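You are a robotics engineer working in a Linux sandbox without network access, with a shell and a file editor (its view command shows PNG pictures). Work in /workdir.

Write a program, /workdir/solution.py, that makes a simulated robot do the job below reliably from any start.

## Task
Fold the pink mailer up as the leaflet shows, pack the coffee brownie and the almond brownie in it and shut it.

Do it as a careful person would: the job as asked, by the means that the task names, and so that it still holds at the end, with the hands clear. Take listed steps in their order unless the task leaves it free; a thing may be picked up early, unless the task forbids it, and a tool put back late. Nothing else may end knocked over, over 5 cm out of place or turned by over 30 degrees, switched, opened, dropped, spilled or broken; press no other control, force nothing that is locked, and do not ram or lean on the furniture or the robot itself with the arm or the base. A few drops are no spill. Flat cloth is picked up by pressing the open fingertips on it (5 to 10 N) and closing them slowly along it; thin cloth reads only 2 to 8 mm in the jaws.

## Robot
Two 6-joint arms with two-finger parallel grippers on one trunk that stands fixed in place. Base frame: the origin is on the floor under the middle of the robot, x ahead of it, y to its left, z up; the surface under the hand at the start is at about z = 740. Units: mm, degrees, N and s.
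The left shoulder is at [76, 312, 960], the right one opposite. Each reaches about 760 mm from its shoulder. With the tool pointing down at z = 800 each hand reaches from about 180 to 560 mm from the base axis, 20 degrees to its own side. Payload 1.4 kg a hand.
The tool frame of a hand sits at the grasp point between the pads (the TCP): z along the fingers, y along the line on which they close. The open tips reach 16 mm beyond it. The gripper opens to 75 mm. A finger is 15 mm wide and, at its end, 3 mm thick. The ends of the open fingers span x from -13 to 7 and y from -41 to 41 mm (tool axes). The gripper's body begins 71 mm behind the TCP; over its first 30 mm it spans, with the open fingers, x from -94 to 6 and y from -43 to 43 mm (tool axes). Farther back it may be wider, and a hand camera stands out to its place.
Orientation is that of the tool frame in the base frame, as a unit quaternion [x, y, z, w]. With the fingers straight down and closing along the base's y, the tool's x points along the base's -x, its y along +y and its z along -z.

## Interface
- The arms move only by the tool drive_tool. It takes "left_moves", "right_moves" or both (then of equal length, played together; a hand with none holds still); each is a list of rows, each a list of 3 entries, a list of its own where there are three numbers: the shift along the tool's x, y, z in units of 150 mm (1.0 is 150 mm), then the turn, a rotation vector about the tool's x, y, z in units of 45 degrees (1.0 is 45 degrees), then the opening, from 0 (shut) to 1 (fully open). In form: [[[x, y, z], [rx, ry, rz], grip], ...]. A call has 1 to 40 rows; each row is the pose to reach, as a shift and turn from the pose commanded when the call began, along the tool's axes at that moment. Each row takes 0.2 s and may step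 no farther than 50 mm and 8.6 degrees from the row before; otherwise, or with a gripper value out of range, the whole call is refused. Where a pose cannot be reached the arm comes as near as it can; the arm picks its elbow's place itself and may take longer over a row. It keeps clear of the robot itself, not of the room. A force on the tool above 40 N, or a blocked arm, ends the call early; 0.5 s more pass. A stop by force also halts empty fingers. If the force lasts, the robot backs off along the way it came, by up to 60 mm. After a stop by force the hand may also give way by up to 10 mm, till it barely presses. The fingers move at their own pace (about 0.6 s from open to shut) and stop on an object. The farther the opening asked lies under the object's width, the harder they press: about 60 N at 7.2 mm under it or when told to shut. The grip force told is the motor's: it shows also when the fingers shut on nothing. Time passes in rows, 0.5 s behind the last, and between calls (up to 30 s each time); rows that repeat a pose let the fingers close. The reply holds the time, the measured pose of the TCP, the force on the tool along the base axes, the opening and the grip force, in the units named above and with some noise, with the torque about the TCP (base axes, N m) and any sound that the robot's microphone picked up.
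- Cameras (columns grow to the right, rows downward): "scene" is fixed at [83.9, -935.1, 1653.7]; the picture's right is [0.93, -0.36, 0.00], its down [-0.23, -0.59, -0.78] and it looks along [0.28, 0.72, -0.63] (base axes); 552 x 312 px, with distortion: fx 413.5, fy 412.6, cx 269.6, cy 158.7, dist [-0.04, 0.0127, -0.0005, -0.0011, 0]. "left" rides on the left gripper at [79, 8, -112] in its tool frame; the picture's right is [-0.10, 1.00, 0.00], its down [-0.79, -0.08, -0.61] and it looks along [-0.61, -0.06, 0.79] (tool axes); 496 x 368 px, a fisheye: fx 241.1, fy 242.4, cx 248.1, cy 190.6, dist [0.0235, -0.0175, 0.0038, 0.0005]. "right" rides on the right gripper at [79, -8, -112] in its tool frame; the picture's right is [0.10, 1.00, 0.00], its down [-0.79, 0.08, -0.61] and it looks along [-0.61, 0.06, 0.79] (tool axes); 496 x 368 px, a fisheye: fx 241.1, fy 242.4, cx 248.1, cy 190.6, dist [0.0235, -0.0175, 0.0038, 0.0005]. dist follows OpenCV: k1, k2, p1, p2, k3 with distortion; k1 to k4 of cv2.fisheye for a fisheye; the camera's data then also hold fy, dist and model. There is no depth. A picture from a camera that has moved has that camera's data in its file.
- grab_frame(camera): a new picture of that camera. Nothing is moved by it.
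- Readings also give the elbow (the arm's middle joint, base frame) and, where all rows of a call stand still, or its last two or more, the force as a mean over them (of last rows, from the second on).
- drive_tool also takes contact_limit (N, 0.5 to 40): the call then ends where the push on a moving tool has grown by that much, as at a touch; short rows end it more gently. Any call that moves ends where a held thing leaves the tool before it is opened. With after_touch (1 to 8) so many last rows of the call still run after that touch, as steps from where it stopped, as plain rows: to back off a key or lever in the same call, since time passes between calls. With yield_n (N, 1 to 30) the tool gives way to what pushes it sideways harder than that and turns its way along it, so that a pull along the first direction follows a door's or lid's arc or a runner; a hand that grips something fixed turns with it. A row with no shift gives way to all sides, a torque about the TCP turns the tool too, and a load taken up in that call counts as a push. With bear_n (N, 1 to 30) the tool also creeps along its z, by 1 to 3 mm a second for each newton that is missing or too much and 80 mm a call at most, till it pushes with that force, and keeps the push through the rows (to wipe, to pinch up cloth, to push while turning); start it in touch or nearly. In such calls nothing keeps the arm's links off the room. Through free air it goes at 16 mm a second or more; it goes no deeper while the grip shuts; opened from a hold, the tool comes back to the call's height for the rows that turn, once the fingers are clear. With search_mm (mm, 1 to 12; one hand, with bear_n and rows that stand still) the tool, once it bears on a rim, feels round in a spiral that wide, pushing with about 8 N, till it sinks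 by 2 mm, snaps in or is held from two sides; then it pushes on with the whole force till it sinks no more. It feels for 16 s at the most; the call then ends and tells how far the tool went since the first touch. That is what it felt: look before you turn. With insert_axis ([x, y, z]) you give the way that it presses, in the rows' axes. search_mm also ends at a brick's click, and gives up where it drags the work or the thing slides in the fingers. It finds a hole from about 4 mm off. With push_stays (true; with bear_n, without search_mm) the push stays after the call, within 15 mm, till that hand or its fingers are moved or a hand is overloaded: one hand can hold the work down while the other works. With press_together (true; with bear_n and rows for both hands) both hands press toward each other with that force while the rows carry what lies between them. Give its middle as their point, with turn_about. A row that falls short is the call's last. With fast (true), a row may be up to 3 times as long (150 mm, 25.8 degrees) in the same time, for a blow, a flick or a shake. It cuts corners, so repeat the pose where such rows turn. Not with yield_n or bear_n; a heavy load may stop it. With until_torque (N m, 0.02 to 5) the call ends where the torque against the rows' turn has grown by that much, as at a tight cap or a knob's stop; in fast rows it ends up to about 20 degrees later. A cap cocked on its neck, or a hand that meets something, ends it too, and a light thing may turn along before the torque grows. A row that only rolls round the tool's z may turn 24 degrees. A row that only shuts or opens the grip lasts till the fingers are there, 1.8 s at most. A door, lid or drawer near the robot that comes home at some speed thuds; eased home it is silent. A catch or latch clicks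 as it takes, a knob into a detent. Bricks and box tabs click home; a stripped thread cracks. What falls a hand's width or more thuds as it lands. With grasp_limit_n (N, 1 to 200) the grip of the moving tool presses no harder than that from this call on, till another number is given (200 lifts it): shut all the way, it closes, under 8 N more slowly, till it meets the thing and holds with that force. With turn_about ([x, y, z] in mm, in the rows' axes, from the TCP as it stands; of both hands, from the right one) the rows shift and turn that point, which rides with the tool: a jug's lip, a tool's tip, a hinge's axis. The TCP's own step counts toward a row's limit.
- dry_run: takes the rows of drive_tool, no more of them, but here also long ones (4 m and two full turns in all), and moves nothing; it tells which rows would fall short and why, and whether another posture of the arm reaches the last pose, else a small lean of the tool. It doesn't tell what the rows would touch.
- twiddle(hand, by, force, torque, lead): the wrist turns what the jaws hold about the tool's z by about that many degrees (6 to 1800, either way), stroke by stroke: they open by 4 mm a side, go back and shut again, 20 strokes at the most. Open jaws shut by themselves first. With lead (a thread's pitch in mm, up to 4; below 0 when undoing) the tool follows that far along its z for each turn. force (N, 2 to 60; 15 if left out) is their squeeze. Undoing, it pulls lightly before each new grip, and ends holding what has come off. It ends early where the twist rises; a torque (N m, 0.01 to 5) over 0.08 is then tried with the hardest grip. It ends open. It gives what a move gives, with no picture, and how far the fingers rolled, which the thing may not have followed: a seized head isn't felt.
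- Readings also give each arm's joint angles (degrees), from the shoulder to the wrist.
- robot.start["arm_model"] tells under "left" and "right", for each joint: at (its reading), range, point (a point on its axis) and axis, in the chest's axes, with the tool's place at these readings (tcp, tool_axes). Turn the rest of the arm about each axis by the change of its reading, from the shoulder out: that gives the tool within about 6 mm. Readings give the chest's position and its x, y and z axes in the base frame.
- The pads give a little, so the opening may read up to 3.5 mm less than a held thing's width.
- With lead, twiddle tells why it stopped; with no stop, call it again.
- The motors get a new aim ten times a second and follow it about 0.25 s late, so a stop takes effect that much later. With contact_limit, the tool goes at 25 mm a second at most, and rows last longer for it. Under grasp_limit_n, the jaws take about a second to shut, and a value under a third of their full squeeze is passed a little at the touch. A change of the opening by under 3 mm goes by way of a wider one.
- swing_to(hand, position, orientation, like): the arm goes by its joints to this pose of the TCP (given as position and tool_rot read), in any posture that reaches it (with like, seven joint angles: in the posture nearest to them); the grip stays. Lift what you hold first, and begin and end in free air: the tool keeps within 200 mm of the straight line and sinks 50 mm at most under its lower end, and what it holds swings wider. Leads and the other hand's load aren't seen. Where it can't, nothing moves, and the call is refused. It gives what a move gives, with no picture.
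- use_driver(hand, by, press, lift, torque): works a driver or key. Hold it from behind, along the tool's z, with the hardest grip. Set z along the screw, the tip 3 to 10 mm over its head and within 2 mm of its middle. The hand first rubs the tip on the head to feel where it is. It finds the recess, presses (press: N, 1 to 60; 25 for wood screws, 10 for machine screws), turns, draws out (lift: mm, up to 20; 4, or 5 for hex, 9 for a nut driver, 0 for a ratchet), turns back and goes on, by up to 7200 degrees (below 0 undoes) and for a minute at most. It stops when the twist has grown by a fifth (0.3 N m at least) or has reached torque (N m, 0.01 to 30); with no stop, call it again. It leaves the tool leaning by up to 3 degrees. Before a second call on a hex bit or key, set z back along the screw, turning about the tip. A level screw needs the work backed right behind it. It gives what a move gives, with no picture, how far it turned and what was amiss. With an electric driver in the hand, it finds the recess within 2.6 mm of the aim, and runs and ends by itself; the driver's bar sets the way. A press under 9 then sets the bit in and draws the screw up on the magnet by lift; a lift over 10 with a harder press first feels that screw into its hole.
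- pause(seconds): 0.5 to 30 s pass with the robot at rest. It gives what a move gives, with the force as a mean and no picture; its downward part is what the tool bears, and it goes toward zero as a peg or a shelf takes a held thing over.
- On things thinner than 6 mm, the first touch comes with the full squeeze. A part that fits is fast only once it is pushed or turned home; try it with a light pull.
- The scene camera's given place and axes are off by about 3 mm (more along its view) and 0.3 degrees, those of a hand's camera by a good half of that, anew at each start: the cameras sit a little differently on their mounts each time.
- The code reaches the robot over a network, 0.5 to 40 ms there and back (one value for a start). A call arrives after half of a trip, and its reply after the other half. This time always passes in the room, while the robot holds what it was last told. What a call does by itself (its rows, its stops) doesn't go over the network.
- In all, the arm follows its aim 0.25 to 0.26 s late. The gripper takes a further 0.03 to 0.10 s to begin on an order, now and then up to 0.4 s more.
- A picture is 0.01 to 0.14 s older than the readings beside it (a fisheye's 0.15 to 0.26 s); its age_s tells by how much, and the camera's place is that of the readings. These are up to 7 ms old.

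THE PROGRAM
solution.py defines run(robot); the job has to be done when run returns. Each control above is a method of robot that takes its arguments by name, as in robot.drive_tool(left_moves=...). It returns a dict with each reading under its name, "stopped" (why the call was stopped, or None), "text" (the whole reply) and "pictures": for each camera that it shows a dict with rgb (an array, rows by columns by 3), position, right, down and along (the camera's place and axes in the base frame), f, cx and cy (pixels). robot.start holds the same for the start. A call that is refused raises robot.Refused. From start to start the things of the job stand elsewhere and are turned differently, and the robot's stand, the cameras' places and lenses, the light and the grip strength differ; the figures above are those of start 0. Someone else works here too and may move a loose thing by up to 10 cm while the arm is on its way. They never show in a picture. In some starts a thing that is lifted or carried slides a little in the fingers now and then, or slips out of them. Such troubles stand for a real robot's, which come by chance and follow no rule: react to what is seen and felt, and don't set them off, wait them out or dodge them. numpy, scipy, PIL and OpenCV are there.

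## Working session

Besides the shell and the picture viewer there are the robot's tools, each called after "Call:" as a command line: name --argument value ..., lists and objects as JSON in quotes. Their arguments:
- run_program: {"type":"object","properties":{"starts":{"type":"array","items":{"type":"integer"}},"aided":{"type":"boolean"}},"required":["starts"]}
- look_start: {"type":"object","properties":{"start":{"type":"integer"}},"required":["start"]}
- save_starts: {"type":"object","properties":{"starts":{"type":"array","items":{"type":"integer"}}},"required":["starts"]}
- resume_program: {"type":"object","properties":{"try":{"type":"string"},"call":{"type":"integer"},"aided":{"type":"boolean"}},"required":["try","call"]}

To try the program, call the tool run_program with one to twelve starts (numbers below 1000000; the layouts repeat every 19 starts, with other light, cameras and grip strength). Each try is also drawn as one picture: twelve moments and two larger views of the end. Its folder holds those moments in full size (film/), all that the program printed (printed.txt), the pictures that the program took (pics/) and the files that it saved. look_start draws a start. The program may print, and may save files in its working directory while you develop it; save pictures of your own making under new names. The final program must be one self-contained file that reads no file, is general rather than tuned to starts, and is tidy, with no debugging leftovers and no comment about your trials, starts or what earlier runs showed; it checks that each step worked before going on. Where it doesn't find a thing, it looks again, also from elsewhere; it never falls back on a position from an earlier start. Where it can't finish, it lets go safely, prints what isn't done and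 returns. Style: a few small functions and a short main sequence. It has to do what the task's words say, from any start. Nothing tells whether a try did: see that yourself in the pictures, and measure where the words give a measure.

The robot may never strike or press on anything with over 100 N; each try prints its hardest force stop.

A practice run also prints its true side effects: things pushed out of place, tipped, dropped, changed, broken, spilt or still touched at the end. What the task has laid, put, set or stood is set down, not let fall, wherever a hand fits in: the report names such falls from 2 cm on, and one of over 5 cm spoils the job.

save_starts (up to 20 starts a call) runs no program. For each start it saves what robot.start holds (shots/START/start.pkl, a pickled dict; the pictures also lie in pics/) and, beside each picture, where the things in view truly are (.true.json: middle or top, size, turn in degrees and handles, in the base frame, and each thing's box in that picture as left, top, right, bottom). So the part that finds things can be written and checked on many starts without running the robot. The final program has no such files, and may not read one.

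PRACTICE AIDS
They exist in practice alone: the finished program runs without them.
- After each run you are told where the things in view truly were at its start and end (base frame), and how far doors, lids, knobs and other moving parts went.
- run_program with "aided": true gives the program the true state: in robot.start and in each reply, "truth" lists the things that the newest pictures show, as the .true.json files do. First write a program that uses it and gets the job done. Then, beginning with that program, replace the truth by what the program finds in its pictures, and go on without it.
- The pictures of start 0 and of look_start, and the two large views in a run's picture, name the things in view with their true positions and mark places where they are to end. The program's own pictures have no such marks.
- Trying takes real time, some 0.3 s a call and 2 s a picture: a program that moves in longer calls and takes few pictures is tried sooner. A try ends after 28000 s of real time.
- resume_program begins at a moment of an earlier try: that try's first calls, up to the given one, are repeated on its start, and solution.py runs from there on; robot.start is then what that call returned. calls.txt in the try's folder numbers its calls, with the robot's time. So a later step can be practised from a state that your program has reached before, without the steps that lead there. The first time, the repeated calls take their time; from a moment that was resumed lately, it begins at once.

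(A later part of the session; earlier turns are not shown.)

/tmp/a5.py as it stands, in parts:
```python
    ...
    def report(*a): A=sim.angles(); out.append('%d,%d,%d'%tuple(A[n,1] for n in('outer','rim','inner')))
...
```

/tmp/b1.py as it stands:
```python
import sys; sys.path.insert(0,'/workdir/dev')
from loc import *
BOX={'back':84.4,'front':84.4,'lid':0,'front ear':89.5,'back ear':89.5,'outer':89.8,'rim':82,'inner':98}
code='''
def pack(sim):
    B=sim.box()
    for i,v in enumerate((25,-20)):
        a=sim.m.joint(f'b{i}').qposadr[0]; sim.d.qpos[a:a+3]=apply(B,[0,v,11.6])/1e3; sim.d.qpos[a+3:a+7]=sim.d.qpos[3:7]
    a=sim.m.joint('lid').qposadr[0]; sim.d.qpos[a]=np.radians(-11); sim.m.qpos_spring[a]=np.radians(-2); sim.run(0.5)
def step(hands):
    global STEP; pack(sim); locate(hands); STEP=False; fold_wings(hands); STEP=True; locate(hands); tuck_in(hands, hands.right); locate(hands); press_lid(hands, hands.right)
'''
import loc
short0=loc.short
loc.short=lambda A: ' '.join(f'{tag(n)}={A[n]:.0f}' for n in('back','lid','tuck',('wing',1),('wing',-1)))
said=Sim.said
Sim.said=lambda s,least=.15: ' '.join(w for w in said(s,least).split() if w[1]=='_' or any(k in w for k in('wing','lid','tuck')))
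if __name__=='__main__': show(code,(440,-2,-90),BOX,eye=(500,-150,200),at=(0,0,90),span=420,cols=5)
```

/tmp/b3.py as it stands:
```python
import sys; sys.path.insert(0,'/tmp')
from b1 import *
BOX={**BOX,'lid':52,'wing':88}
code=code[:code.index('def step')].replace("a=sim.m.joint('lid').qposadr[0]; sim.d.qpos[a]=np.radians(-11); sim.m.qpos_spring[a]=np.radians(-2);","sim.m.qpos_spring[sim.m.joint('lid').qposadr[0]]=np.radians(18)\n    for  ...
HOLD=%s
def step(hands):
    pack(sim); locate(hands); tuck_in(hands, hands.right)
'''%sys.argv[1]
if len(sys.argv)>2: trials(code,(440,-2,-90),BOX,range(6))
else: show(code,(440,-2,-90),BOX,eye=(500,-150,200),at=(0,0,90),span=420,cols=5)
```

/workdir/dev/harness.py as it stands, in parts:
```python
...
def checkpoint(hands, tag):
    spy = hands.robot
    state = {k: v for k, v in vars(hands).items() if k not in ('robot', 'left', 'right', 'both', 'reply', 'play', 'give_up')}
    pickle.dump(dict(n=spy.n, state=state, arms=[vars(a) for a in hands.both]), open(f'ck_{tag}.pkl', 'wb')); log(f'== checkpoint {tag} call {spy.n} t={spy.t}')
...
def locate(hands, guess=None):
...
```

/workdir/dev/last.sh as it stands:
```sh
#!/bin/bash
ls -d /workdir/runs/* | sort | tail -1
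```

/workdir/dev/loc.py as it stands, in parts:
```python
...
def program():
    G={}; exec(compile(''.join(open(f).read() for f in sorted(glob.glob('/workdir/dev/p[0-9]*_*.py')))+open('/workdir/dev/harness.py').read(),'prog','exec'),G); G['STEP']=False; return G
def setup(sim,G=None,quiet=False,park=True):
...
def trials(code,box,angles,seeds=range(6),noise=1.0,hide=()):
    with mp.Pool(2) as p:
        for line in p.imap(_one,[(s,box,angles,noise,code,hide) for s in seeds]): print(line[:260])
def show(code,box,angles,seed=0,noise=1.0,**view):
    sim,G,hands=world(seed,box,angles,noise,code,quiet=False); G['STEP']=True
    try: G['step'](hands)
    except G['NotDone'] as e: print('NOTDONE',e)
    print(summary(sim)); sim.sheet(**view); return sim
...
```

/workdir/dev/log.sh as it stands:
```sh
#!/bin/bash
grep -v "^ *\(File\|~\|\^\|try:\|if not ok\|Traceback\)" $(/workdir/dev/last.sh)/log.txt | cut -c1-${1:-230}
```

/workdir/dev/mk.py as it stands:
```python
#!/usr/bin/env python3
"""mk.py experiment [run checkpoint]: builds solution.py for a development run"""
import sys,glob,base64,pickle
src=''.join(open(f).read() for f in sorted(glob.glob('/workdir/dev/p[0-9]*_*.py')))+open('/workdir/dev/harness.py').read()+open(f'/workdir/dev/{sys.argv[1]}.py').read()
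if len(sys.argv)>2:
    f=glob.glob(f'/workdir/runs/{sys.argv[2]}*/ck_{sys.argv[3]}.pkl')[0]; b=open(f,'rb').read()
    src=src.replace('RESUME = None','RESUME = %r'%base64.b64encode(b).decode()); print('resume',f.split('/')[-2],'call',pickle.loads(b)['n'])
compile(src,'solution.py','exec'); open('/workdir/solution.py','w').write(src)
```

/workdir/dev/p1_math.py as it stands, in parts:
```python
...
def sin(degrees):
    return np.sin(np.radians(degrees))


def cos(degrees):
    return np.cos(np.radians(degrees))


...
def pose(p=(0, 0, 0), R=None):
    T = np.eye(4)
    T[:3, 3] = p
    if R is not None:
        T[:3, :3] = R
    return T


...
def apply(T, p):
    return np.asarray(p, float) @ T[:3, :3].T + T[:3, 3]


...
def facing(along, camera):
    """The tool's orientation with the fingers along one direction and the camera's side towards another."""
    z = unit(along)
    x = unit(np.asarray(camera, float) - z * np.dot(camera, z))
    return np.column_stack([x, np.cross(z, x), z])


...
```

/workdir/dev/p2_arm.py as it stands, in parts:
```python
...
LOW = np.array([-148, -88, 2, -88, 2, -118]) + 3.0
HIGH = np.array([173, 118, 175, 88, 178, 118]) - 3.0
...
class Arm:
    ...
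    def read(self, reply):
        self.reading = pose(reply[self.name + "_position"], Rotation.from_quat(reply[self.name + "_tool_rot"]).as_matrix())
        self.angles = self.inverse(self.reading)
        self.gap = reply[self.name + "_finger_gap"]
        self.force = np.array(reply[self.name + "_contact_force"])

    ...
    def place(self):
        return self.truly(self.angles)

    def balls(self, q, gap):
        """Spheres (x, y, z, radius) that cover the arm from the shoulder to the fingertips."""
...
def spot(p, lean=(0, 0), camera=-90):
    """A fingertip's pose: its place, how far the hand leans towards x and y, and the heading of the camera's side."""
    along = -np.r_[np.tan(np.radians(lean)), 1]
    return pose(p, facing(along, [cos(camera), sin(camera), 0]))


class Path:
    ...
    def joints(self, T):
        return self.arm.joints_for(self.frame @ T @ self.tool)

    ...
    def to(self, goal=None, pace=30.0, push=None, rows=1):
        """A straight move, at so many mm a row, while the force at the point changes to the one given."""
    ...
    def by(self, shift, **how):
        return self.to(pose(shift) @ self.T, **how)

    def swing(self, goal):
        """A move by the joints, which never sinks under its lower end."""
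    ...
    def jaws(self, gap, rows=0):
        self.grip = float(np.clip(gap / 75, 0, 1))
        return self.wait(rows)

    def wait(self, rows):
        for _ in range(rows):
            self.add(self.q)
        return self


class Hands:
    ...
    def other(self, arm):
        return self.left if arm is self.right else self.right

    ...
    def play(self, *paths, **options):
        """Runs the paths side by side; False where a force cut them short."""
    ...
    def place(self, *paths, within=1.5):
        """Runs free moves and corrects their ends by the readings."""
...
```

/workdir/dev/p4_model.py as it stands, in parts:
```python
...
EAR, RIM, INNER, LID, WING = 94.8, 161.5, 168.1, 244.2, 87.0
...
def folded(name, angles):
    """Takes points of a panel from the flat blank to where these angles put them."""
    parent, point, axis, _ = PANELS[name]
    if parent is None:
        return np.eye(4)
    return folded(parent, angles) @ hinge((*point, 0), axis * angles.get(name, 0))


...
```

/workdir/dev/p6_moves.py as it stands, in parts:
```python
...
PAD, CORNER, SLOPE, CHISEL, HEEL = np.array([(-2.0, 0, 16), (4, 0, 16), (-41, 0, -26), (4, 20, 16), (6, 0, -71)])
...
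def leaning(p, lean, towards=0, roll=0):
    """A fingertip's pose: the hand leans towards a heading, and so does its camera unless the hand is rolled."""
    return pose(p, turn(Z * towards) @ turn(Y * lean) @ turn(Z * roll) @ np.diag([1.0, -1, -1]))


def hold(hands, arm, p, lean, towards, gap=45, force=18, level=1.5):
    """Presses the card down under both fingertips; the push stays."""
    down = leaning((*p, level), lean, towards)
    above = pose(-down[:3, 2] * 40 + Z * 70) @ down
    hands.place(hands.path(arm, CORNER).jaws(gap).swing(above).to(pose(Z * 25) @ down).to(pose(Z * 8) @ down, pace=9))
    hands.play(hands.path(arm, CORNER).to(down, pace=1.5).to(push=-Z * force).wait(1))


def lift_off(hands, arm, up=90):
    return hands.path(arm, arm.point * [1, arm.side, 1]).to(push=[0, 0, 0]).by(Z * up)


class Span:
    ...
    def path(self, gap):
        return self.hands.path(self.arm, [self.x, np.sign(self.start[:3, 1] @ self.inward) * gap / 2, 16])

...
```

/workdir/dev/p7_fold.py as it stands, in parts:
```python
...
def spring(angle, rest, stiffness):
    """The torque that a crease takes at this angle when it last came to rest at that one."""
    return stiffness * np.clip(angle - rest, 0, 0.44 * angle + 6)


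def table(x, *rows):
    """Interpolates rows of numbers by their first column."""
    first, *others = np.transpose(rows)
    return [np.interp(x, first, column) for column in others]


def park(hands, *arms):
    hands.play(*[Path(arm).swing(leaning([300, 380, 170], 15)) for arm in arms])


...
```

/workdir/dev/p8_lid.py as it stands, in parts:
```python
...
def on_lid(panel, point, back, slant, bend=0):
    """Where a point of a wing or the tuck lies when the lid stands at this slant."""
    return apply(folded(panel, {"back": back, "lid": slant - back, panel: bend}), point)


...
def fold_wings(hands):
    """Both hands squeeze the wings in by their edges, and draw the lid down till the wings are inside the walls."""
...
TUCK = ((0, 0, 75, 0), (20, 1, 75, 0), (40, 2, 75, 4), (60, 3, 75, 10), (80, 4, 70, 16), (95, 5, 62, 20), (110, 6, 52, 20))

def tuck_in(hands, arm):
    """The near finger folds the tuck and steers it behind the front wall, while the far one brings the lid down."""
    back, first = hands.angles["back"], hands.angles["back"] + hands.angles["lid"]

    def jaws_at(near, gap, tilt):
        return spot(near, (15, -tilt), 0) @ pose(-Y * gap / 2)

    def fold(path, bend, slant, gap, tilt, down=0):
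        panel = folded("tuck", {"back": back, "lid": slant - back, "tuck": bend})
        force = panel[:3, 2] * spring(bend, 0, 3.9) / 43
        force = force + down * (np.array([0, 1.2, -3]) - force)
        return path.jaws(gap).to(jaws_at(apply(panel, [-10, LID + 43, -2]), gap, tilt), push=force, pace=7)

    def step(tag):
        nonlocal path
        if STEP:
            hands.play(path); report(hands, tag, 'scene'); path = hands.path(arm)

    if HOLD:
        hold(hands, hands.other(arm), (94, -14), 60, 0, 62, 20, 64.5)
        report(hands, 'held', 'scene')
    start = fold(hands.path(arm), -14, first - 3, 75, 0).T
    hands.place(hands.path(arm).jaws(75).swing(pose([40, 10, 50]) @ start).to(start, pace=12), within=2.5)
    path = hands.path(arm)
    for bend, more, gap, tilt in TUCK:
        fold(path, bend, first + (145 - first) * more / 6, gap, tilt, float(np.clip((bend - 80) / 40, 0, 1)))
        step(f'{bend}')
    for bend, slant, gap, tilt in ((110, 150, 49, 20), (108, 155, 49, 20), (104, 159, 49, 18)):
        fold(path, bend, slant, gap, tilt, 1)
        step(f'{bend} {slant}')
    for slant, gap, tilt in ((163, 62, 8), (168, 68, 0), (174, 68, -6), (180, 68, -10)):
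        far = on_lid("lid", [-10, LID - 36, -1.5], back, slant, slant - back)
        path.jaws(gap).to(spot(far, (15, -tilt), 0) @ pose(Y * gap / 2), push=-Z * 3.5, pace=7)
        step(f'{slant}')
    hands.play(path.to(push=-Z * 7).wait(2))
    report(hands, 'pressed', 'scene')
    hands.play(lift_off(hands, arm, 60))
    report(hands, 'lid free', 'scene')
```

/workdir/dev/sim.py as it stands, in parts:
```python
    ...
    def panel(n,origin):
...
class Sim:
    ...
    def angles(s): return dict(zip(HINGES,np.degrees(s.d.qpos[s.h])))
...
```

View /workdir/v/m.png

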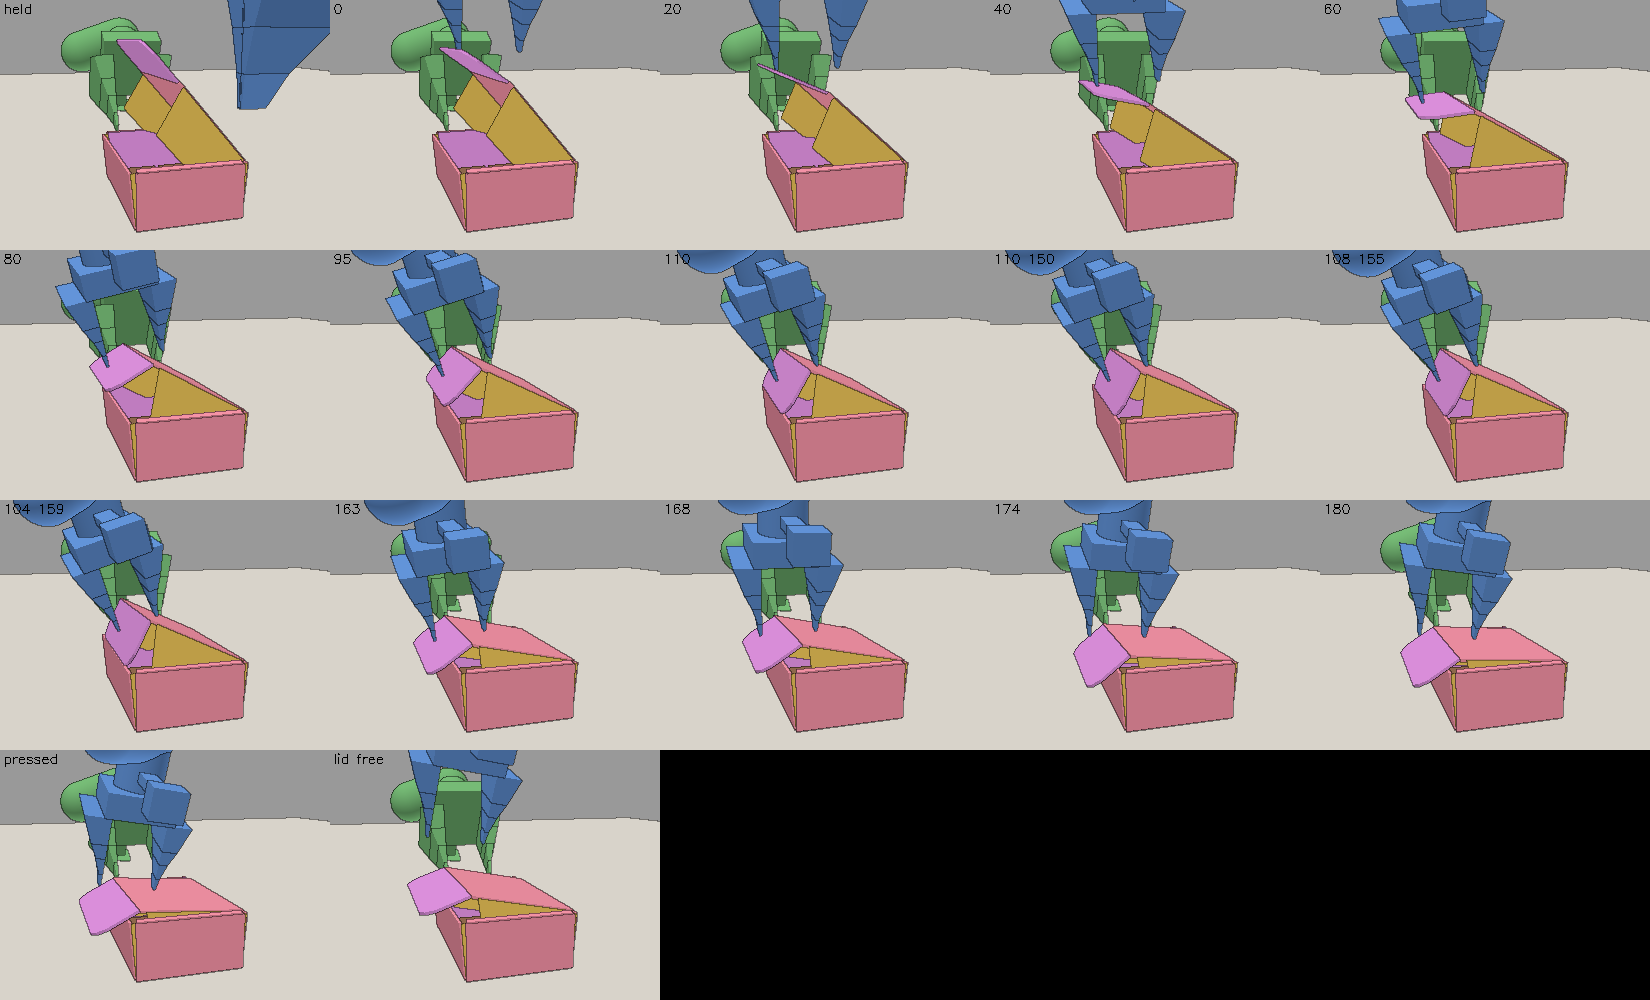

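```bash
cd /workdir; python3 - <<'E'
s=open('dev/p8_lid.py').read()
a=s.index("TUCK = "); b=s.index("def tuck_in")
s=s[:a]+'''TUCK = ((0, 0, 50, 75, 0, 0.2, 0), (20, 0.3, 48, 75, 0, 0.8, 0), (40, 0.6, 46, 75, 4, 1.1, 0), (60, 0.8, 44, 75, 10, 1.1, 0), (80, 1, 43, 72, 16, 0.8, 0),
        (95, 1, 43, 66, 20, 0.4, 0), (110, 1, 43, 56, 20, 0, 0))


'''+s[b:]
s=s.replace("def fold(path, bend, slant, gap, tilt, down=0):","def fold(path, bend, slant, reach, gap, tilt, up=0, down=0):").replace("force = panel[:3, 2] * spring(bend, 0, 3.9) / 43","force = panel[:3, 2] * spring(bend, 0, 3.9) / 43 - panel[:3, 1] * up").replace("LID + 43, -2]","LID + reach, -2]")
s=s.replace("-14, first - 3, 75, 0)","-14, first - 3, 50, 75, 0)")
s=s.replace('''    for bend, more, gap, tilt in TUCK:
        fold(path, bend, first + (145 - first) * more / 6, gap, tilt, float(np.clip((bend - 80) / 40, 0, 1)))''','''    for bend, more, *rest in TUCK:
        fold(path, bend, first + (141 - first) * more, *rest)''')
s=s.replace('''    for bend, slant, gap, tilt in ((110, 150, 49, 20), (108, 155, 49, 20), (104, 159, 49, 18)):
        fold(path, bend, slant, gap, tilt, 1)''','''    for bend, slant, gap, tilt, down in ((112, 145, 48, 20, 0.4), (112, 150, 46, 20, 0.8), (110, 155, 46, 20, 1), (106, 159, 46, 18, 1)):
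        fold(path, bend, slant, 43, gap, tilt, 0, down)''')
open('dev/p8_lid.py','w').write(s)
E
python3 /tmp/b3.py 1 | cut -c1-260 | sed 's/l_finger[^ ]*rim[^ ]*//g; s/Rwing=88 Lwing=88//'
```

```text
held: back=85 lid=46 tuck=0  || Rinner>Rwing:1.8@90,19,58 Linner>Lwing:1.1@-90,19,58 l_finger+0>Lwing:0.8@-89,18,76  
0: back=85 lid=45 tuck=12  || r_finger+0>tuck:1.0@-9,-50,186 Rinner>Rwing:2.7@90,19,58 Linner>Lwing:2.7@-90,19,58  
20: back=85 lid=50 tuck=26 Rwing=89 Lwing=89 || r_finger+0>tuck:1.6@-9,-65,166 Rinner>Rwing:2.8@89,19,54 Linner>Lwing:2.9@-89,19,54  
40: back=85 lid=54 tuck=39 Rwing=90 Lwing=90 || r_finger+0>tuck:2.2@-9,-74,145 Rinner>Rwing:2.8@89,20,51 Linner>Lwing:2.9@-89,20,51  
60: back=85 lid=54 tuck=60 Rwing=90 Lwing=90 || r_finger+0>tuck:3.0@-9,-69,127 Rinner>Rwing:2.0@89,20,51 Linner>Lwing:2.3@-89,20,51  
80: back=85 lid=54 tuck=81 Rwing=89 Lwing=90 || r_finger+0>tuck:3.6@-9,-60,112 Rinner>Rwing:2.0@89,20,51 Linner>Lwing:2.5@-89,20,51  
95: back=85 lid=53 tuck=97 Rwing=89 Lwing=89 || r_finger+0>tuck:4.0@-9,-50,105 Rinner>Rwing:1.9@89,20,52 Linner>Lwing:2.5@-89,20,52  
110: back=85 lid=51 tuck=114 Rwing=88 Lwing=89 || r_finger+0>tuck:4.4@-9,-37,103 Rinner>Rwing:1.3@90,-9,59 Linner>Lwing:2.4@-89,20,53  
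112 145: back=85 lid=53 tuck=119 Rwing=88 Lwing=89 || r_finger-0>lid:3.5@-8,10,115 r_finger+0>tuck:4.5@-9,-35,97 Rinner>Rwing:1.3@90,-9,56 Linner>Lwing:2.9@-89,20,52  
112 150: back=85 lid=56 tuck=121 Rwing=88 Lwing=90 | r off[-1 10 14] g47 || r_finger-0>lid:8.8@-8,9,111 r_finger+0>tuck:4.5@-9,-34,93 Rinner>Rwing:1.3@90,-8,52 Linner>Lwing:3.0@-88,21,49  
110 155: back=85 lid=63 tuck=118 Rwing=88 Lwing=91 | r off[-1  8 17] g47 || r_finger-0>lid:8.5@-9,3,103 r_finger+0>tuck:3.9@-9,-39,85 Rinner>Rwing:1.3@90,-24,54 Linner>Lwing:3.0@-88,22,44  
106 159: back=85 lid=74 tuck=111 Rwing=88 Lwing=93 | r off[-1  3 13] g47 || r_finger-0>lid:9.9@-9,-3,90 r_finger+0>tuck:4.6@-9,-47,74 Rinner>Rwing:1.6@90,-25,38 Linner>Lwing:2.2@-85,-1,30  
163: back=86 lid=78 tuck=93 Rwing=88 Lwing=94 | r off[-2  7 -2] g62 || front>tuck:2.7@-0,-63,43 r_finger-0>lid:1.8@-9,-6,86 Rinner>Rwing:1.6@90,-20,32 Linner>Lwing:1.7@-85,1,25  
168: back=86 lid=78 tuck=93 Rwing=88 Lwing=94 | r off[-2  9  4] g68 || front>tuck:2.9@-0,-63,42 r_finger-0>lid:3.8@-9,-5,86 Rinner>Rwing:1.7@90,-20,32 Linner>Lwing:1.6@-85,1,25  
174: back=86 lid=81 tuck=92 Rwing=88 Lwing=94 | r off[-2 10  9] g68 || front>tuck:2.8@-0,-63,36 r_finger-0>lid:5.4@-9,-7,82 Rinner>Rwing:1.3@90,3,22 Linner>Lwing:2.1@-84,3,22  
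180: back=86 lid=90 tuck=87 Rwing=88 Lwing=96 | r off[-2  8  5] g68 || front>tuck:1.4@0,-61,15 Lwing>back:0.2@-88,65,63 r_finger-0>lid:4.8@-9,-6,69 Rinner>Rwing:1.7@90,-12,14 Linner>Lwing:2.0@-83,11,12  
pressed: back=86 lid=93 tuck=85 Rwing=88 Lwing=96 | r off[-1  8  2] g68 || front>tuck:2.2@-0,-61,9 Rwing>back:0.5@86,65,63 Lwing>back:0.9@-88,65,63 r_finger-0>lid:8.4@-9,-6,66 Rinner>Rwing:3.8@90,-9,10 Rinnertab-1>Rwing:3.7@90,-22,10 Linner>Lwing:1.5@-82,13,10
lid free: back=86 lid=93 tuck=86 Rwing=88 Lwing=96 || front>tuck:1.5@-0,-61,9 Rwing>back:0.4@86,65,63 Lwing>back:0.9@-88,65,63 Rinner>Rwing:1.3@90,-9,10 Rinnertab-1>Rwing:0.6@90,-22,10 Linner>Lwing:1.5@-83,13,10  
back=86 lid=93 tuck=86 Rwing=88 Lwing=96 | moved 1,0,-0 LOCKLOCK  t34 limit-7 |  r_finger>tuck:9 r_finger>lid:15
```

```bash
cd /workdir; cat > /tmp/c1.py <<'E'
import sys; sys.path.insert(0,'/workdir/dev')
from loc import *
G=program(); sim=Sim((440,-2,-90),{}); G,hands=setup(sim,G,True,False)
globals().update({k:G[k] for k in 'barring on_lid table BAR WING leaning spot CORNER'.split()})
print(LOW,HIGH)
for lean in (45,52,60):
  for tw in (0,-15,-30):
    T=leaning((94,-14,64.5),lean,tw); p=hands.path(hands.left,CORNER); print(lean,tw,p.joints(T).round(),p.joints(pose(-T[:3,2]*40+Z*70)@T).round())
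p=hands.path(hands.right)
for P in ((-10,0,200),(30,10,250),(-10,-30,130),(-10,-40,66)):
  for tilt in (-10,0,20): print(P,tilt,p.joints(spot(P,(15,-tilt),0)).round())
E
python3 /tmp/c1.py
```

```text
[-145.  -85.    5.  -85.    5. -115.] [170. 115. 172.  85. 175. 115.]
45 0 [ 17.  31. 108.  24.  47. -66.] [ 13.  21.  98.  48.  46. -72.]
45 -15 [ 19.  26. 119.   6.  54. -47.] [ 15.  12. 111.  30.  52. -51.]
45 -30 [ 22.  22. 127.  -7.  64. -29.] [ 18.   5. 121.  17.  62. -32.]
52 0 [ 14.  32. 111.  20.  40. -67.] [ 10.  22. 101.  45.  39. -75.]
52 -15 [ 16.  25. 124.  -3.  48. -45.] [ 12.  11. 118.  22.  45. -51.]
52 -30 [ 19.  22. 133. -19.  59. -28.] [ 16.   3. 129.   6.  57. -31.]
60 0 [ 11.  33. 113.  14.  32. -68.] [  6.  23. 104.  42.  31. -78.]
60 -15 [ 13.  27. 129. -15.  40. -43.] [  8.  10. 124.  11.  37. -50.]
60 -30 [ 17.  24. 139. -35.  54. -25.] [ 12.   2. 138.  -9.  50. -29.]
(-10, 0, 200) -10 [ 36.  64.  14. 101.  72. -52.]
(-10, 0, 200) 0 [ 39.  57.  23.  90.  78. -50.]
(-10, 0, 200) 20 [ 44.  31.  72.  52.  93. -49.]
(30, 10, 250) -10 [ 32.  59.  14. 108.  72. -57.]
(30, 10, 250) 0 [ 34.  56.  14. 101.  78. -55.]
(30, 10, 250) 20 [ 39.  27.  67.  61.  91. -54.]
(-10, -30, 130) -10 [ 38.  54.  45.  78.  72. -50.]
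(-10, -30, 130) 0 [ 41.  43.  66.  61.  79. -48.]
(-10, -30, 130) 20 [ 47.  29.  92.  35.  94. -46.]
(-10, -40, 66) -10 [ 39.  53.  62.  63.  72. -49.]
(-10, -40, 66) 0 [ 42.  44.  78.  47.  79. -47.]
(-10, -40, 66) 20 [ 48.  33. 101.  22.  95. -46.]
```

```bash
cd /workdir; python3 - <<'E'
s=open('dev/p8_lid.py').read()
s=s[:s.index("TUCK = ")]+'''def tuck_in(hands, arm):
    """The near finger folds the tuck and steers it behind the front wall, while the far one brings the lid down."""
    back, first = hands.angles["back"], hands.angles["back"] + hands.angles["lid"]

    def fold(path, bend, slant):
        reach, gap, up = table(bend, (0, 50, 75, 0.2), (35, 46, 75, 1.1), (65, 44, 75, 1.1), (95, 43, 66, 0.4), (110, 43, 56, 0))
        squeeze, down = table(slant, (141, 0, 0), (145, 7, 0.4), (152, 10, 1))
        panel = folded("tuck", {"back": back, "lid": slant - back, "tuck": bend})
        force = (1 - down) * (panel[:3, 2] * spring(bend, 0, 3.9) / 43 - panel[:3, 1] * up) + down * np.array([0, 1.2, -3.5])
        near = spot(apply(panel, [-10, LID + reach, -2]), (15, -20), 0)
        return path.jaws(gap - squeeze).to(near @ pose(-Y * (gap - squeeze) / 2), push=force, pace=7)

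    def step(tag):
        nonlocal path
        if STEP:
            hands.play(path); report(hands, tag, 'scene'); path = hands.path(arm)

    if HOLD:
        hold(hands, hands.other(arm), (94, -14), 60, 0, 62, 20, 64.5)
        report(hands, 'held', 'scene')
    first = min(first, 141)
    start = fold(hands.path(arm), -14, first - 3).T
    hands.place(hands.path(arm).jaws(75).swing(pose([60, -10, 30]) @ start).to(start, pace=12), within=2.5)
    path = hands.path(arm)
    for bend in (0, 20, 40, 60, 80, 95, 110):
        fold(path, bend, first + (141 - first) * min(bend / 80, 1))
        step(f'{bend}')
    for bend, slant in ((112, 145), (112, 150), (111, 155), (110, 159)):
        fold(path, bend, slant)
        step(f'{bend} {slant}')
    for slant, gap, tilt in ((163, 62, 8), (168, 75, 4), (174, 75, 4), (180, 75, 4)):
        far = on_lid("lid", [-10, LID - 36, -1.5], back, slant, slant - back)
        path.jaws(gap).to(spot(far, (15, -tilt), 0) @ pose(Y * gap / 2), push=-Z * 3.5, pace=7)
        step(f'{slant}')
    hands.play(path.to(push=-Z * 7).wait(2))
    report(hands, 'pressed', 'scene')
    hands.play(lift_off(hands, arm, 60))
    report(hands, 'lid free', 'scene')
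'''
open('dev/p8_lid.py','w').write(s)
open('dev/e21.py','w').write('''STEP = False; HOLD = True
def experiment(hands):
    global STEP
    L, R = hands.both
    locate(hands); STEP = True; fold_wings(hands); locate(hands); checkpoint(hands, 'wings')
    a = hands.angles
    if a['lid'] < 35 or min(a['wing', 1], a['wing', -1]) < 80: return
    tuck_in(hands, R); hands.play(lift_off(hands, L, 40)); park(hands, L, R); locate(hands); checkpoint(hands, 'shut')
''')
E
python3 /tmp/b3.py 1 t; python3 dev/mk.py e21 036 box
```

```text
0: back=86 lid=93 tuck=85 Rwing=88 Lwing=96 | moved 1,0,-0 LOCKLOCK  t27  | l_finger>Lrim:14 r_finger>tuck:7 r_finger>lid:15
1: back=89 lid=89 tuck=10 Rwing=88 Lwing=88 | moved 3,-0,-0 LOCKLOCK  t29  | l_finger>Lwing:2 l_finger>Lrim:12 r_finger>tuck:3 r_finger>lid:17
2: back=87 lid=73 tuck=-34 Rwing=88 Lwing=93 | moved 3,-0,-0 LOCKLOCK  t28  | l_finger>Lwing:2 l_finger>Lrim:16 r_body>tuck:14 r_finger>lid:10 r_finger>tuck:3
3: back=86 lid=93 tuck=85 Rwing=88 Lwing=96 | moved 5,1,-1 LOCKLOCK  t28  | l_finger>Lwing:3 l_finger>Lrim:15 r_finger>tuck:6 r_finger>lid:13
4: back=86 lid=93 tuck=86 Rwing=88 Lwing=96 | moved -0,1,-0 LOCKLOCK  t30  | l_finger>Lwing:3 l_finger>Lrim:15 r_finger>tuck:8 r_finger>lid:15
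5: back=86 lid=92 tuck=86 Rwing=88 Lwing=88 | moved 0,0,0 LOCKLOCK  t27  | l_finger>Lrim:13 r_finger>tuck:6 r_finger>lid:12
resume 036_start17 call 261
```

Call:
resume_program --try "036_start17" --call 261 --aided true

```text
start 17: the program ran to its end; ended at 545 s after 35 calls; force stops 1, the hardest at 43 N; side effects: none; picture: runs/037_start17/film.png
truly, at the start (base frame, mm): pink mailer middle [384.0, -31.0, 741.0], turned -90.0 degrees; coffee brownie middle [540.0, 257.0, 750.0], turned 69.0 degrees; pink mailer inside top [388.0, -31.0, 743.0], turned -90.0 degrees; almond brownie middle [364.0, -406.0, 750.0], turned -140.0 degrees; pink mailer right front ear middle [293.0, -154.0, 741.0], turned to -0.0 degrees (shut 90.0, open 0.0); pink mailer right outer wall middle [385.0, -161.0, 741.0], turned to 0.0 degrees (shut 90.0, open 0.0); pink mailer right wall top middle [385.0, -196.0, 741.0], turned to 0.0 degrees (shut 90.0, open 0.0); pink mailer right inner wall middle [385.0, -231.0, 741.0], turned to 0.0 degrees (shut 90.0, open 0.0); pink mailer front wall middle [291.0, -32.0, 741.0], turned to 0.0 degrees (shut 90.0, open 0.0); pink mailer right back ear middle [476.0, -153.0, 741.0], turned to 0.0 degrees (shut 90.0, open 0.0); pink mailer back wall middle [477.0, -31.0, 741.0], turned to -0.0 degrees (shut 90.0, open 0.0); pink mailer left front ear middle [291.0, 90.0, 741.0], turned to -0.0 degrees (shut 90.0, open 0.0); pink mailer left outer wall middle [383.0, 99.0, 741.0], turned to 0.0 degrees (shut 90.0, open 0.0); pink mailer right lid wing middle [570.0, -141.0, 741.0], turned to 0.0 degrees (shut 90.0, open 0.0); pink mailer left inner wall middle [382.0, 168.0, 741.0], turned to 0.0 degrees (shut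 90.0, open 0.0); pink mailer lid middle [568.0, -30.0, 741.0], turned to -0.0 degrees (shut 90.0, open 0.0)
truly, at the end (base frame, mm): pink mailer middle [328.0, -6.0, 741.0], turned -88.0 degrees; coffee brownie middle [540.0, 257.0, 750.0], turned 69.0 degrees; pink mailer inside top [332.0, -6.0, 743.0], turned -88.0 degrees; almond brownie middle [364.0, -406.0, 750.0], turned -140.0 degrees; pink mailer left lid wing middle [408.0, 107.0, 863.0], turned to -1.4 degrees (shut 90.0, open 0.0); pink mailer right lid wing middle [417.0, -113.0, 863.0], turned to -1.4 degrees (shut 90.0, open 0.0); pink mailer left back ear middle [361.0, 90.0, 774.0], turned to 89.5 degrees (shut 90.0, open 0.0); pink mailer right back ear middle [369.0, -100.0, 774.0], turned to 89.5 degrees (shut 90.0, open 0.0); pink mailer right wall top middle [332.0, -101.0, 805.0], turned to 85.3 degrees (shut 90.0, open 0.0); pink mailer left wall top middle [324.0, 89.0, 805.0], turned to 89.5 degrees (shut 90.0, open 0.0); pink mailer right outer wall middle [332.0, -105.0, 773.0], turned to 89.5 degrees (shut 90.0, open 0.0); pink mailer left outer wall middle [324.0, 92.0, 773.0], turned to 89.5 degrees (shut 90.0, open 0.0); pink mailer right inner wall middle [332.0, -98.0, 774.0], turned to 94.0 degrees (shut 90.0, open 0.0); pink mailer left inner wall middle [324.0, 85.0, 774.0], turned to 89.8 degrees (shut 90.0, open 0.0); pink mailer left front ear middle [287.0, 87.0, 774.0], turned to 89.5 degrees (shut 90.0, open 0.0); pink mailer lid middle [412.0, -3.0, 862.0], turned to -10.6 degrees (shut 90.0, open 0.0)
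truly, parts that move: pink mailer right front ear turns from 90 (shut) to 0 (open) degrees: -0 at the start, -0 to 90.9 on the way, 89.5 at the end; pink mailer right outer wall turns from 90 (shut) to 0 (open) degrees: 0 at the start, 0 to 90.5 on the way, 89.5 at the end; pink mailer right wall top turns from 90 (shut) to 0 (open) degrees: 0 at the start, 0 to 87.3 on the way, 85.3 at the end; pink mailer right inner wall turns from 90 (shut) to 0 (open) degrees: 0 at the start, 0 to 94 on the way, 94 at the end; pink mailer front wall turns from 90 (shut) to 0 (open) degrees: 0 at the start, 0 to 84.6 on the way, 84.5 at the end; pink mailer right back ear turns from 90 (shut) to 0 (open) degrees: 0 at the start, 0 to 89.5 on the way, 89.5 at the end; pink mailer back wall turns from 90 (shut) to 0 (open) degrees: -0 at the start, -0 to 84.6 on the way, 84.6 at the end; pink mailer left front ear turns from 90 (shut) to 0 (open) degrees: -0 at the start, -0 to 91.3 on the way, 89.5 at the end
```

```bash
cd /workdir; dev/log.sh 220
```

```text
  located 444.4 -4.3 -91.1 F=85 Lfe=90 Liw=90 Low=90 Lwt=90 Lid=-11 Rfe=90 Riw=94 Row=90 Rwt=85 box=444,-4,-91,0
#267 beside:  | l tip(-159,111,127) off(1,-3,-4) F(0,0,0) g0/31N | r tip(165,115,131) off(1,0,-1) F(0,-1,1) g0/24N
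#269 0 73: B=85 | l tip(-141,90,138) off(4,-4,-7) F(-1,-1,1) g0/31N | r tip(140,92,144) off(-2,-1,-1) F(0,0,0) g0/24N
#271 8 77: box=441,-5,-90,1 | l tip(-139,78,143) off(4,-3,-4) F(0,-2,1) g0/31N | r tip(138,82,155) off(-3,1,8) F(-1,1,-1) g0/24N
#273 20 80: box=425,-5,-90,1 | l tip(-138,62,143) off(1,-3,-7) F(1,-2,2) g0/30N | r tip(138,66,154) off(-1,2,4) F(-2,0,0) g0/24N
#275 40 84: box=407,-6,-90,0 | l tip(-136,41,143) off(-7,-1,-9) F(3,0,1) g0/31N | r tip(138,48,155) off(8,6,3) F(-4,1,-1) g0/24N
#277 60 86: Llw=4 RLw=4 box=401,-6,-90,0 | l tip(-135,31,142) off(-20,4,-10) F(7,1,0) g0/30N | r tip(136,39,155) off(20,12,4) F(-8,2,-3) g0/24N
#279 80 88: Llw=2 Lid=-9 box=401,-6,-90,1 | l tip(-135,35,140) off(-37,17,-10) F(12,1,-1) g0/30N | r tip(135,41,154) off(37,23,3) F(-15,4,-5) g0/24N
#281 96 90: RLw=2 box=401,-6,-90,3 | l tip(-134,40,139) off(-52,27,-10) F(19,3,-4) g0/30N | r tip(134,47,152) off(51,33,4) F(-23,6,-7) g0/24N
#283 96 100: Lid=-11 RLw=4 box=401,-6,-90,0 | l tip(-134,33,139) off(-52,35,2) F(21,3,-7) g0/31N | r tip(134,40,152) off(51,41,15) F(-25,6,-11) g0/24N
#285 96 110: Llw=7 RLw=6 | l tip(-133,28,140) off(-51,41,16) F(25,6,-12) g0/31N | r tip(134,36,153) off(51,49,28) F(-29,8,-15) g0/24N
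#287 96 120: Lid=-9 | l tip(-133,26,139) off(-50,48,30) F(29,10,-18) g0/31N | r tip(134,34,152) off(51,56,43) F(-34,12,-22) g0/24N
#289 96 128: Llw=4 RLw=3 | l tip(-133,27,138) off(-51,55,41) F(33,12,-23) g0/31N | r tip(134,35,151) off(51,64,54) F(-38,14,-27) g0/24N
#291 96 134: Llw=2 RLw=1 | l tip(-133,28,137) off(-50,60,51) F(37,16,-28) g0/31N | r tip(134,37,149) off(51,68,63) F(-42,17,-33) g0/24N
#293 drawn:  | l tip(-133,28,137) off(-50,59,50) F(37,15,-28) g0/31N | r tip(134,37,149) off(51,68,63) F(-42,17,-32) g0/23N
#295 wings free: Llw=-1 Lid=-11 RLw=-1 box=328,-6,-88,0 | l tip(-199,-40,122) off(-3,1,0) F(1,1,-1) g0/31N | r tip(200,-34,128) off(4,7,7) F(-2,1,-2) g0/24N
  located 327.9 -6.3 -87.8 
== checkpoint wings call 296 t=545.1
wall 62 sim 545.1
```

```bash
cd /workdir
python3 - <<'E'
s=open('dev/p8_lid.py').read()
a=s.index("BAR = "); b=s.index("def tuck_in")
s=s[:a]+'''def on_lid(panel, back, slant, bend=0):
    """The pose of a wing or the tuck when the lid stands at this slant."""
    return folded(panel, {"back": back, "lid": slant - back, panel: bend})


def fold_wings(hands):
    """Both hands take a wing loosely between their jaws, turn it in and lower the lid till the walls keep it there."""
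    back, first = hands.angles["back"], hands.angles["back"] + hands.angles["lid"]

    def at(bend, slant, out=0):
        depth, = table(slant, (90, 16), (135, 25))
        skew = 25 + (slant - 77 - 25) * min(bend / 100, 1)
        T = on_lid(("wing", 1), back, slant, bend) @ pose([WING + depth, 196, 0], facing([-cos(skew), -sin(skew), 0], -Y))
        return T @ pose(-Z * out)

    hands.place(*[hands.path(arm, PAD).jaws(45).swing(at(0, first, 90)).to(at(0, first, 55), pace=15) for arm in hands.both], within=2.5)
    hands.play(*[hands.path(arm, PAD).to(at(0, first), pace=10).jaws(6, 3) for arm in hands.both])
    report(hands, 'beside', 'scene')
    keys = [(bend, first + (84 - first) * bend / 100) for bend in range(20, 101, 20)] + [(100, slant) for slant in (95, 105, 115, 125, 135)]
    paths = [hands.path(arm, PAD) for arm in hands.both]
    for bend, slant in keys:
        for path in paths:
            path.to(at(bend, slant), push=-Z * 0.9 * (slant > 90), pace=10)
        if STEP:
            hands.play(*paths); report(hands, f'{bend} {slant:.0f}', 'scene'); paths = [hands.path(arm, PAD) for arm in hands.both]
    hands.play(*[path.wait(2).to(push=[0, 0, 0]).jaws(28, 3).to(at(100, 135, 75), pace=12).by([90, 0, 40]) for path in paths])
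    report(hands, 'wings free', 'scene')


'''+s[b:]
s=s.replace('''panel = folded("tuck", {"back": back, "lid": slant - back, "tuck": bend})''','''panel = on_lid("tuck", back, slant, bend)''').replace('''far = on_lid("lid", [-10, LID - 36, -1.5], back, slant, slant - back)''','''far = apply(on_lid("tuck", back, slant), [-10, LID - 36, -1.5])''')
open('dev/p8_lid.py','w').write(s)
E
cat > /tmp/b4.py <<'E'
import sys; sys.path.insert(0,'/tmp')
from b1 import *
code=code[:code.index('def step')].replace('(25,-20)','()')+'''
def step(hands):
    pack(sim); locate(hands); fold_wings(hands)
'''
if len(sys.argv)>1: trials(code,(440,-2,-90),BOX,range(6))
else: show(code,(440,-2,-90),BOX,eye=(450,-250,350),at=(0,0,100),span=520,cols=4)
E
python3 /tmp/b4.py | cut -c1-300
```

```text
beside: back=85 lid=2 tuck=-0 Rwing=2 Lwing=3 || 
20 76: back=85 lid=7 tuck=-0 Rwing=4 Lwing=4 || 
40 78: back=85 lid=12 tuck=-0 Rwing=9 Lwing=10 || r_finger+3>Rwing:0.3@141,48,155
60 80: back=85 lid=25 tuck=-0 Rwing=10 Lwing=9 || r_finger+3>Rwing:0.4@119,28,158 l_body>Lwing:0.7@-98,29,166
80 82: back=85 lid=58 tuck=-4 Rwing=-2 Lwing=2 || l_body>tuck:8.7@-83,-32,137 r_body>tuck:8.0@83,-35,140 Rrim>Rwing:4.2@93,60,66 Lrim>Lwing:2.3@-92,60,66
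100 84: back=85 lid=67 tuck=59 Rwing=-13 Lwing=-10 | l off[-91  -3 -19] g6 || l_body>tuck:21.3@-83,-74,100 r_body>tuck:20.6@83,-74,100 Rrim>Rwing:4.1@93,60,66 Lrim>Lwing:4.7@-92,60,66
100 95: back=86 lid=50 tuck=36 Rwing=-9 Lwing=-8 | l off[-87 -13 -24] g6 | r off[ 88 -12 -24] g6 || l_body>tuck:20.0@-83,-58,154 r_body>tuck:19.2@83,-58,154
100 105: back=86 lid=54 tuck=35 Rwing=-9 Lwing=-8 | l off[-86 -15 -28] g6 | r off[ 87 -14 -27] g6 || l_body>tuck:19.6@-83,-63,147 r_body>tuck:19.2@83,-63,147
100 115: back=86 lid=58 tuck=34 Rwing=-9 Lwing=-8 | l off[-84 -17 -32] g6 | r off[ 85 -16 -32] g6 || l_body>tuck:19.1@-83,-69,138 r_body>tuck:19.0@83,-69,138
100 125: back=86 lid=62 tuck=31 Rwing=-9 Lwing=-7 | l off[-80 -17 -37] g6 | r off[ 82 -17 -36] g6 || l_body>tuck:18.6@-83,-74,130 r_body>tuck:18.6@83,-74,130
100 135: back=86 lid=65 tuck=28 Rwing=-12 Lwing=-7 | l off[-77 -16 -34] g6 | r off[ 77 -16 -34] g6 || l_body>tuck:17.0@-83,-77,125 r_body>tuck:18.2@83,-77,125 Rrim>Rwing:6.4@93,60,66 Lrim>Lwing:5.0@-92,60,66 l_finger-2>Lwing:0.7@-120,-21,116
  #20 STOPPED stopped: the force on the tool passed its limit at 40 N
wings free: back=86 lid=47 tuck=21 Rwing=-9 Lwing=-9 | l off[0 0 0] g28 | r off[0 0 0] g28 || l_body>tuck:0.7@-83,-50,169 r_body>tuck:0.9@83,-50,169
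back=86 lid=47 tuck=21 Rwing=-9 Lwing=-9 | moved 0,6,-0 LOCKLOCK STOP t27 limit-7 told-8 | l_finger>Lwing:7 r_finger>Rwing:8 l_body>Lwing:6 l_body>lid:4 l_body>tuck:25 r_body>tuck:28 l_wrist>trunk:49 r_wrist>trunk:49
```

View /workdir/v/m.png

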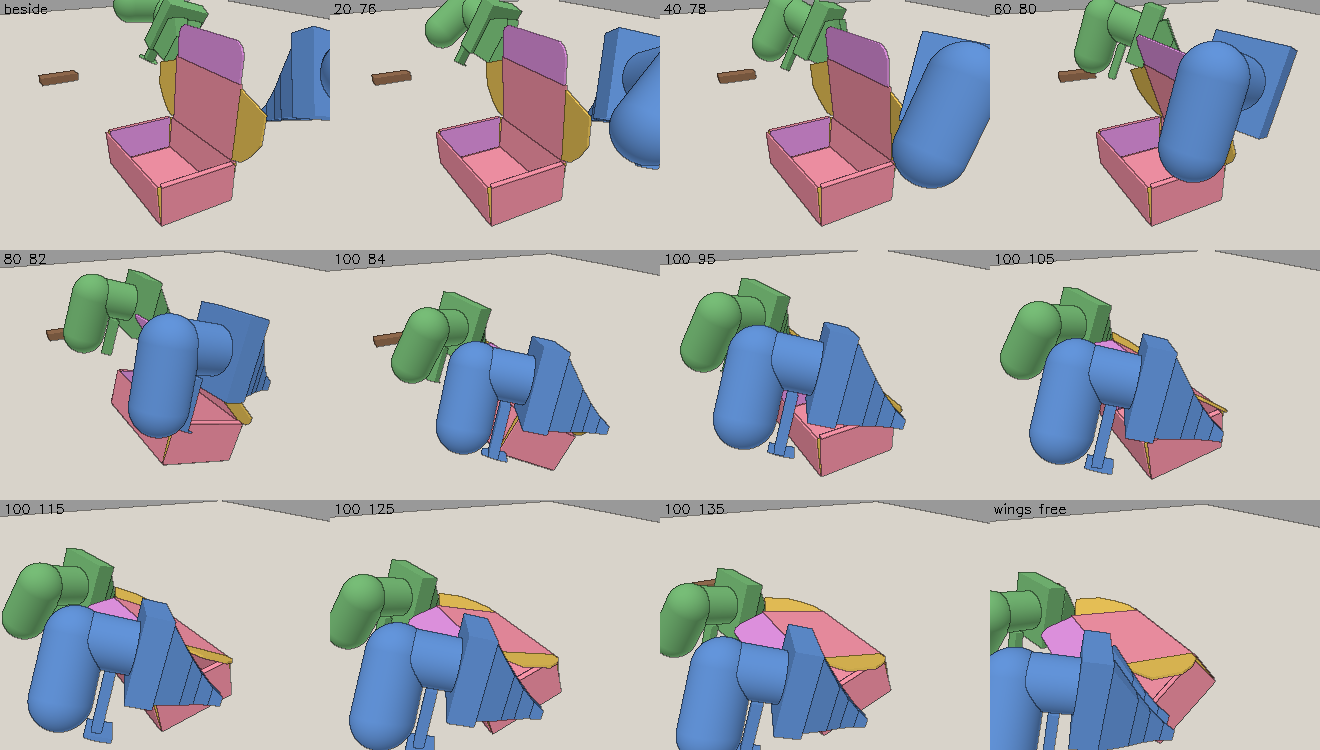

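```bash
cd /workdir; cat > /tmp/c1.py <<'E'
import sys; sys.path.insert(0,'/workdir/dev')
from loc import *
G=program()
globals().update({k:G[k] for k in 'on_lid table WING leaning spot CORNER PAD facing'.split()})
print(LOW,HIGH)
for x in (440,480):
  sim=Sim((x,-2,-90),{}); G,hands=setup(sim,G,True,False); p=hands.path(hands.right,PAD)
  for bend,slant,skew,out in ((0,74,25,90),(0,74,25,0),(0,74,40,90),(0,74,40,0),(15,74,30,60),(20,76,25,0),(40,78,20,0),(60,80,15,0),(80,82,12,0),(100,84,7,0),(100,84,20,0),(100,110,33,0),(100,135,58,0),(100,135,58,75),(100,135,70,0),(100,135,70,75)):
    T=on_lid(("wing", 1), 85, slant, bend) @ pose([WING + 18, 196, 0], facing([-cos(skew), -sin(skew), 0], -Y))@pose(-Z*out)
    q=p.joints(T); A=hands.right.balls(q,6)[7:]; tr=(np.linalg.norm(np.maximum(0,abs(A[:,:3]-[10,0,820])-[150,445,35]),axis=1)-A[:,3]).min()
    print(x,bend,slant,skew,out,T[:3,3].round(),T[:3,2].round(2),q.round(),round(tr),round(A[:,1].max()+0))
E
python3 /tmp/c1.py
```

```text
[-145.  -85.    5.  -85.    5. -115.] [170. 115. 172.  85. 175. 115.]
440 0 74 25 90 [187.  97. 168.] [-0.9 -0.1 -0.4] [ -4.  76.  14. 114.  26. -99.] 242 -187
440 0 74 25 0 [105.  87. 131.] [-0.9 -0.1 -0.4] [  5.  63.  46.  76.  24. -78.] 285 -107
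440 0 74 40 90 [174. 103. 187.] [-0.8 -0.2 -0.6] [  1.  71.  14. 110.  40. -88.] 254 -175
440 0 74 40 0 [105.  87. 131.] [-0.8 -0.2 -0.6] [  9.  75.  14.  96.  38. -76.] 242 -106
440 15 74 30 60 [155.  78. 165.] [-0.8  0.1 -0.5] [  1.  42.  72.  56.  33. -59.] 304 -155
440 20 76 25 0 [104.  78. 134.] [-0.8  0.2 -0.5] [  7.  36.  94.  18.  35. -38.] 284 -104
440 40 78 20 0 [101.  71. 135.] [-0.7  0.5 -0.5] [ 12.  24. 120. -19.  53. -13.] 229 -100
440 60 80 15 0 [ 96.  64. 136.] [-0.5  0.8 -0.4] [ 21.  19. 134. -39.  80.   1.] 184 -95
440 80 82 12 0 [ 90.  59. 136.] [-0.2  0.9 -0.3] [ 32.  21. 136. -45. 110.   9.] 155 -71
440 100 84 7 0 [ 84.  57. 136.] [ 0.2  1.  -0.2] [ 42.  29. 129. -48. 140.  15.] 135 -34
440 100 84 20 0 [ 84.  57. 136.] [ 0.2  0.9 -0.4] [ 39.  24. 120. -17. 133.  26.] 164 -30
440 100 110 33 0 [ 84.  26. 124.] [ 0.1  1.  -0.2] [ 45.  28. 136. -52. 141.  21.] 108 -37
440 100 135 58 0 [ 84.   4. 101.] [ 0.1  1.  -0.2] [ 46.  31. 143. -62. 140.  23.] 76 -42
440 100 135 58 75 [ 77. -69. 118.] [ 0.1  1.  -0.2] [ 58.  19. 151. -52. 151.  32.] 45 -36
440 100 135 70 0 [ 84.   4. 101.] [ 0.1  0.9 -0.4] [ 43.  21. 137. -34. 131.  32.] 110 -46
440 100 135 70 75 [ 79. -64. 133.] [ 0.1  0.9 -0.4] [ 53.   7. 144. -20. 139.  41.] 42 -39
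480 0 74 25 90 [187.  97. 168.] [-0.9 -0.1 -0.4] [ -4.  77.  14. 113.  26. -98.] 240 -185
480 0 74 25 0 [105.  87. 131.] [-0.9 -0.1 -0.4] [  5.  80.  14.  92.  24. -79.] 234 -108
480 0 74 40 90 [174. 103. 187.] [-0.8 -0.2 -0.6] [  1.  72.  14. 109.  40. -88.] 252 -176
480 0 74 40 0 [105.  87. 131.] [-0.8 -0.2 -0.6] [  8.  76.  14.  96.  38. -77.] 240 -111
480 15 74 30 60 [155.  78. 165.] [-0.8  0.1 -0.5] [  1.  54.  50.  65.  33. -60.] 305 -155
480 20 76 25 0 [104.  78. 134.] [-0.8  0.2 -0.5] [  7.  44.  79.  25.  35. -38.] 323 -104
480 40 78 20 0 [101.  71. 135.] [-0.7  0.5 -0.5] [ 11.  31. 109. -14.  52. -13.] 268 -100
480 60 80 15 0 [ 96.  64. 136.] [-0.5  0.8 -0.4] [ 18.  25. 124. -35.  78.  -0.] 212 -95
480 80 82 12 0 [ 90.  59. 136.] [-0.2  0.9 -0.3] [ 29.  26. 127. -42. 107.   8.] 181 -71
480 100 84 7 0 [ 84.  57. 136.] [ 0.2  1.  -0.2] [ 38.  34. 121. -46. 137.  13.] 160 -34
480 100 84 20 0 [ 84.  57. 136.] [ 0.2  0.9 -0.4] [ 36.  30. 111. -16. 131.  23.] 204 -33
480 100 110 33 0 [ 84.  26. 124.] [ 0.1  1.  -0.2] [ 40.  32. 129. -51. 137.  18.] 131 -37
480 100 135 58 0 [ 84.   4. 101.] [ 0.1  1.  -0.2] [ 41.  34. 136. -60. 135.  21.] 98 -42
480 100 135 58 75 [ 77. -69. 118.] [ 0.1  1.  -0.2] [ 52.  23. 146. -56. 145.  27.] 82 -36
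480 100 135 70 0 [ 84.   4. 101.] [ 0.1  0.9 -0.4] [ 38.  26. 130. -34. 127.  29.] 149 -46
480 100 135 70 75 [ 79. -64. 133.] [ 0.1  0.9 -0.4] [ 47.  12. 139. -24. 134.  35.] 82 -41
```

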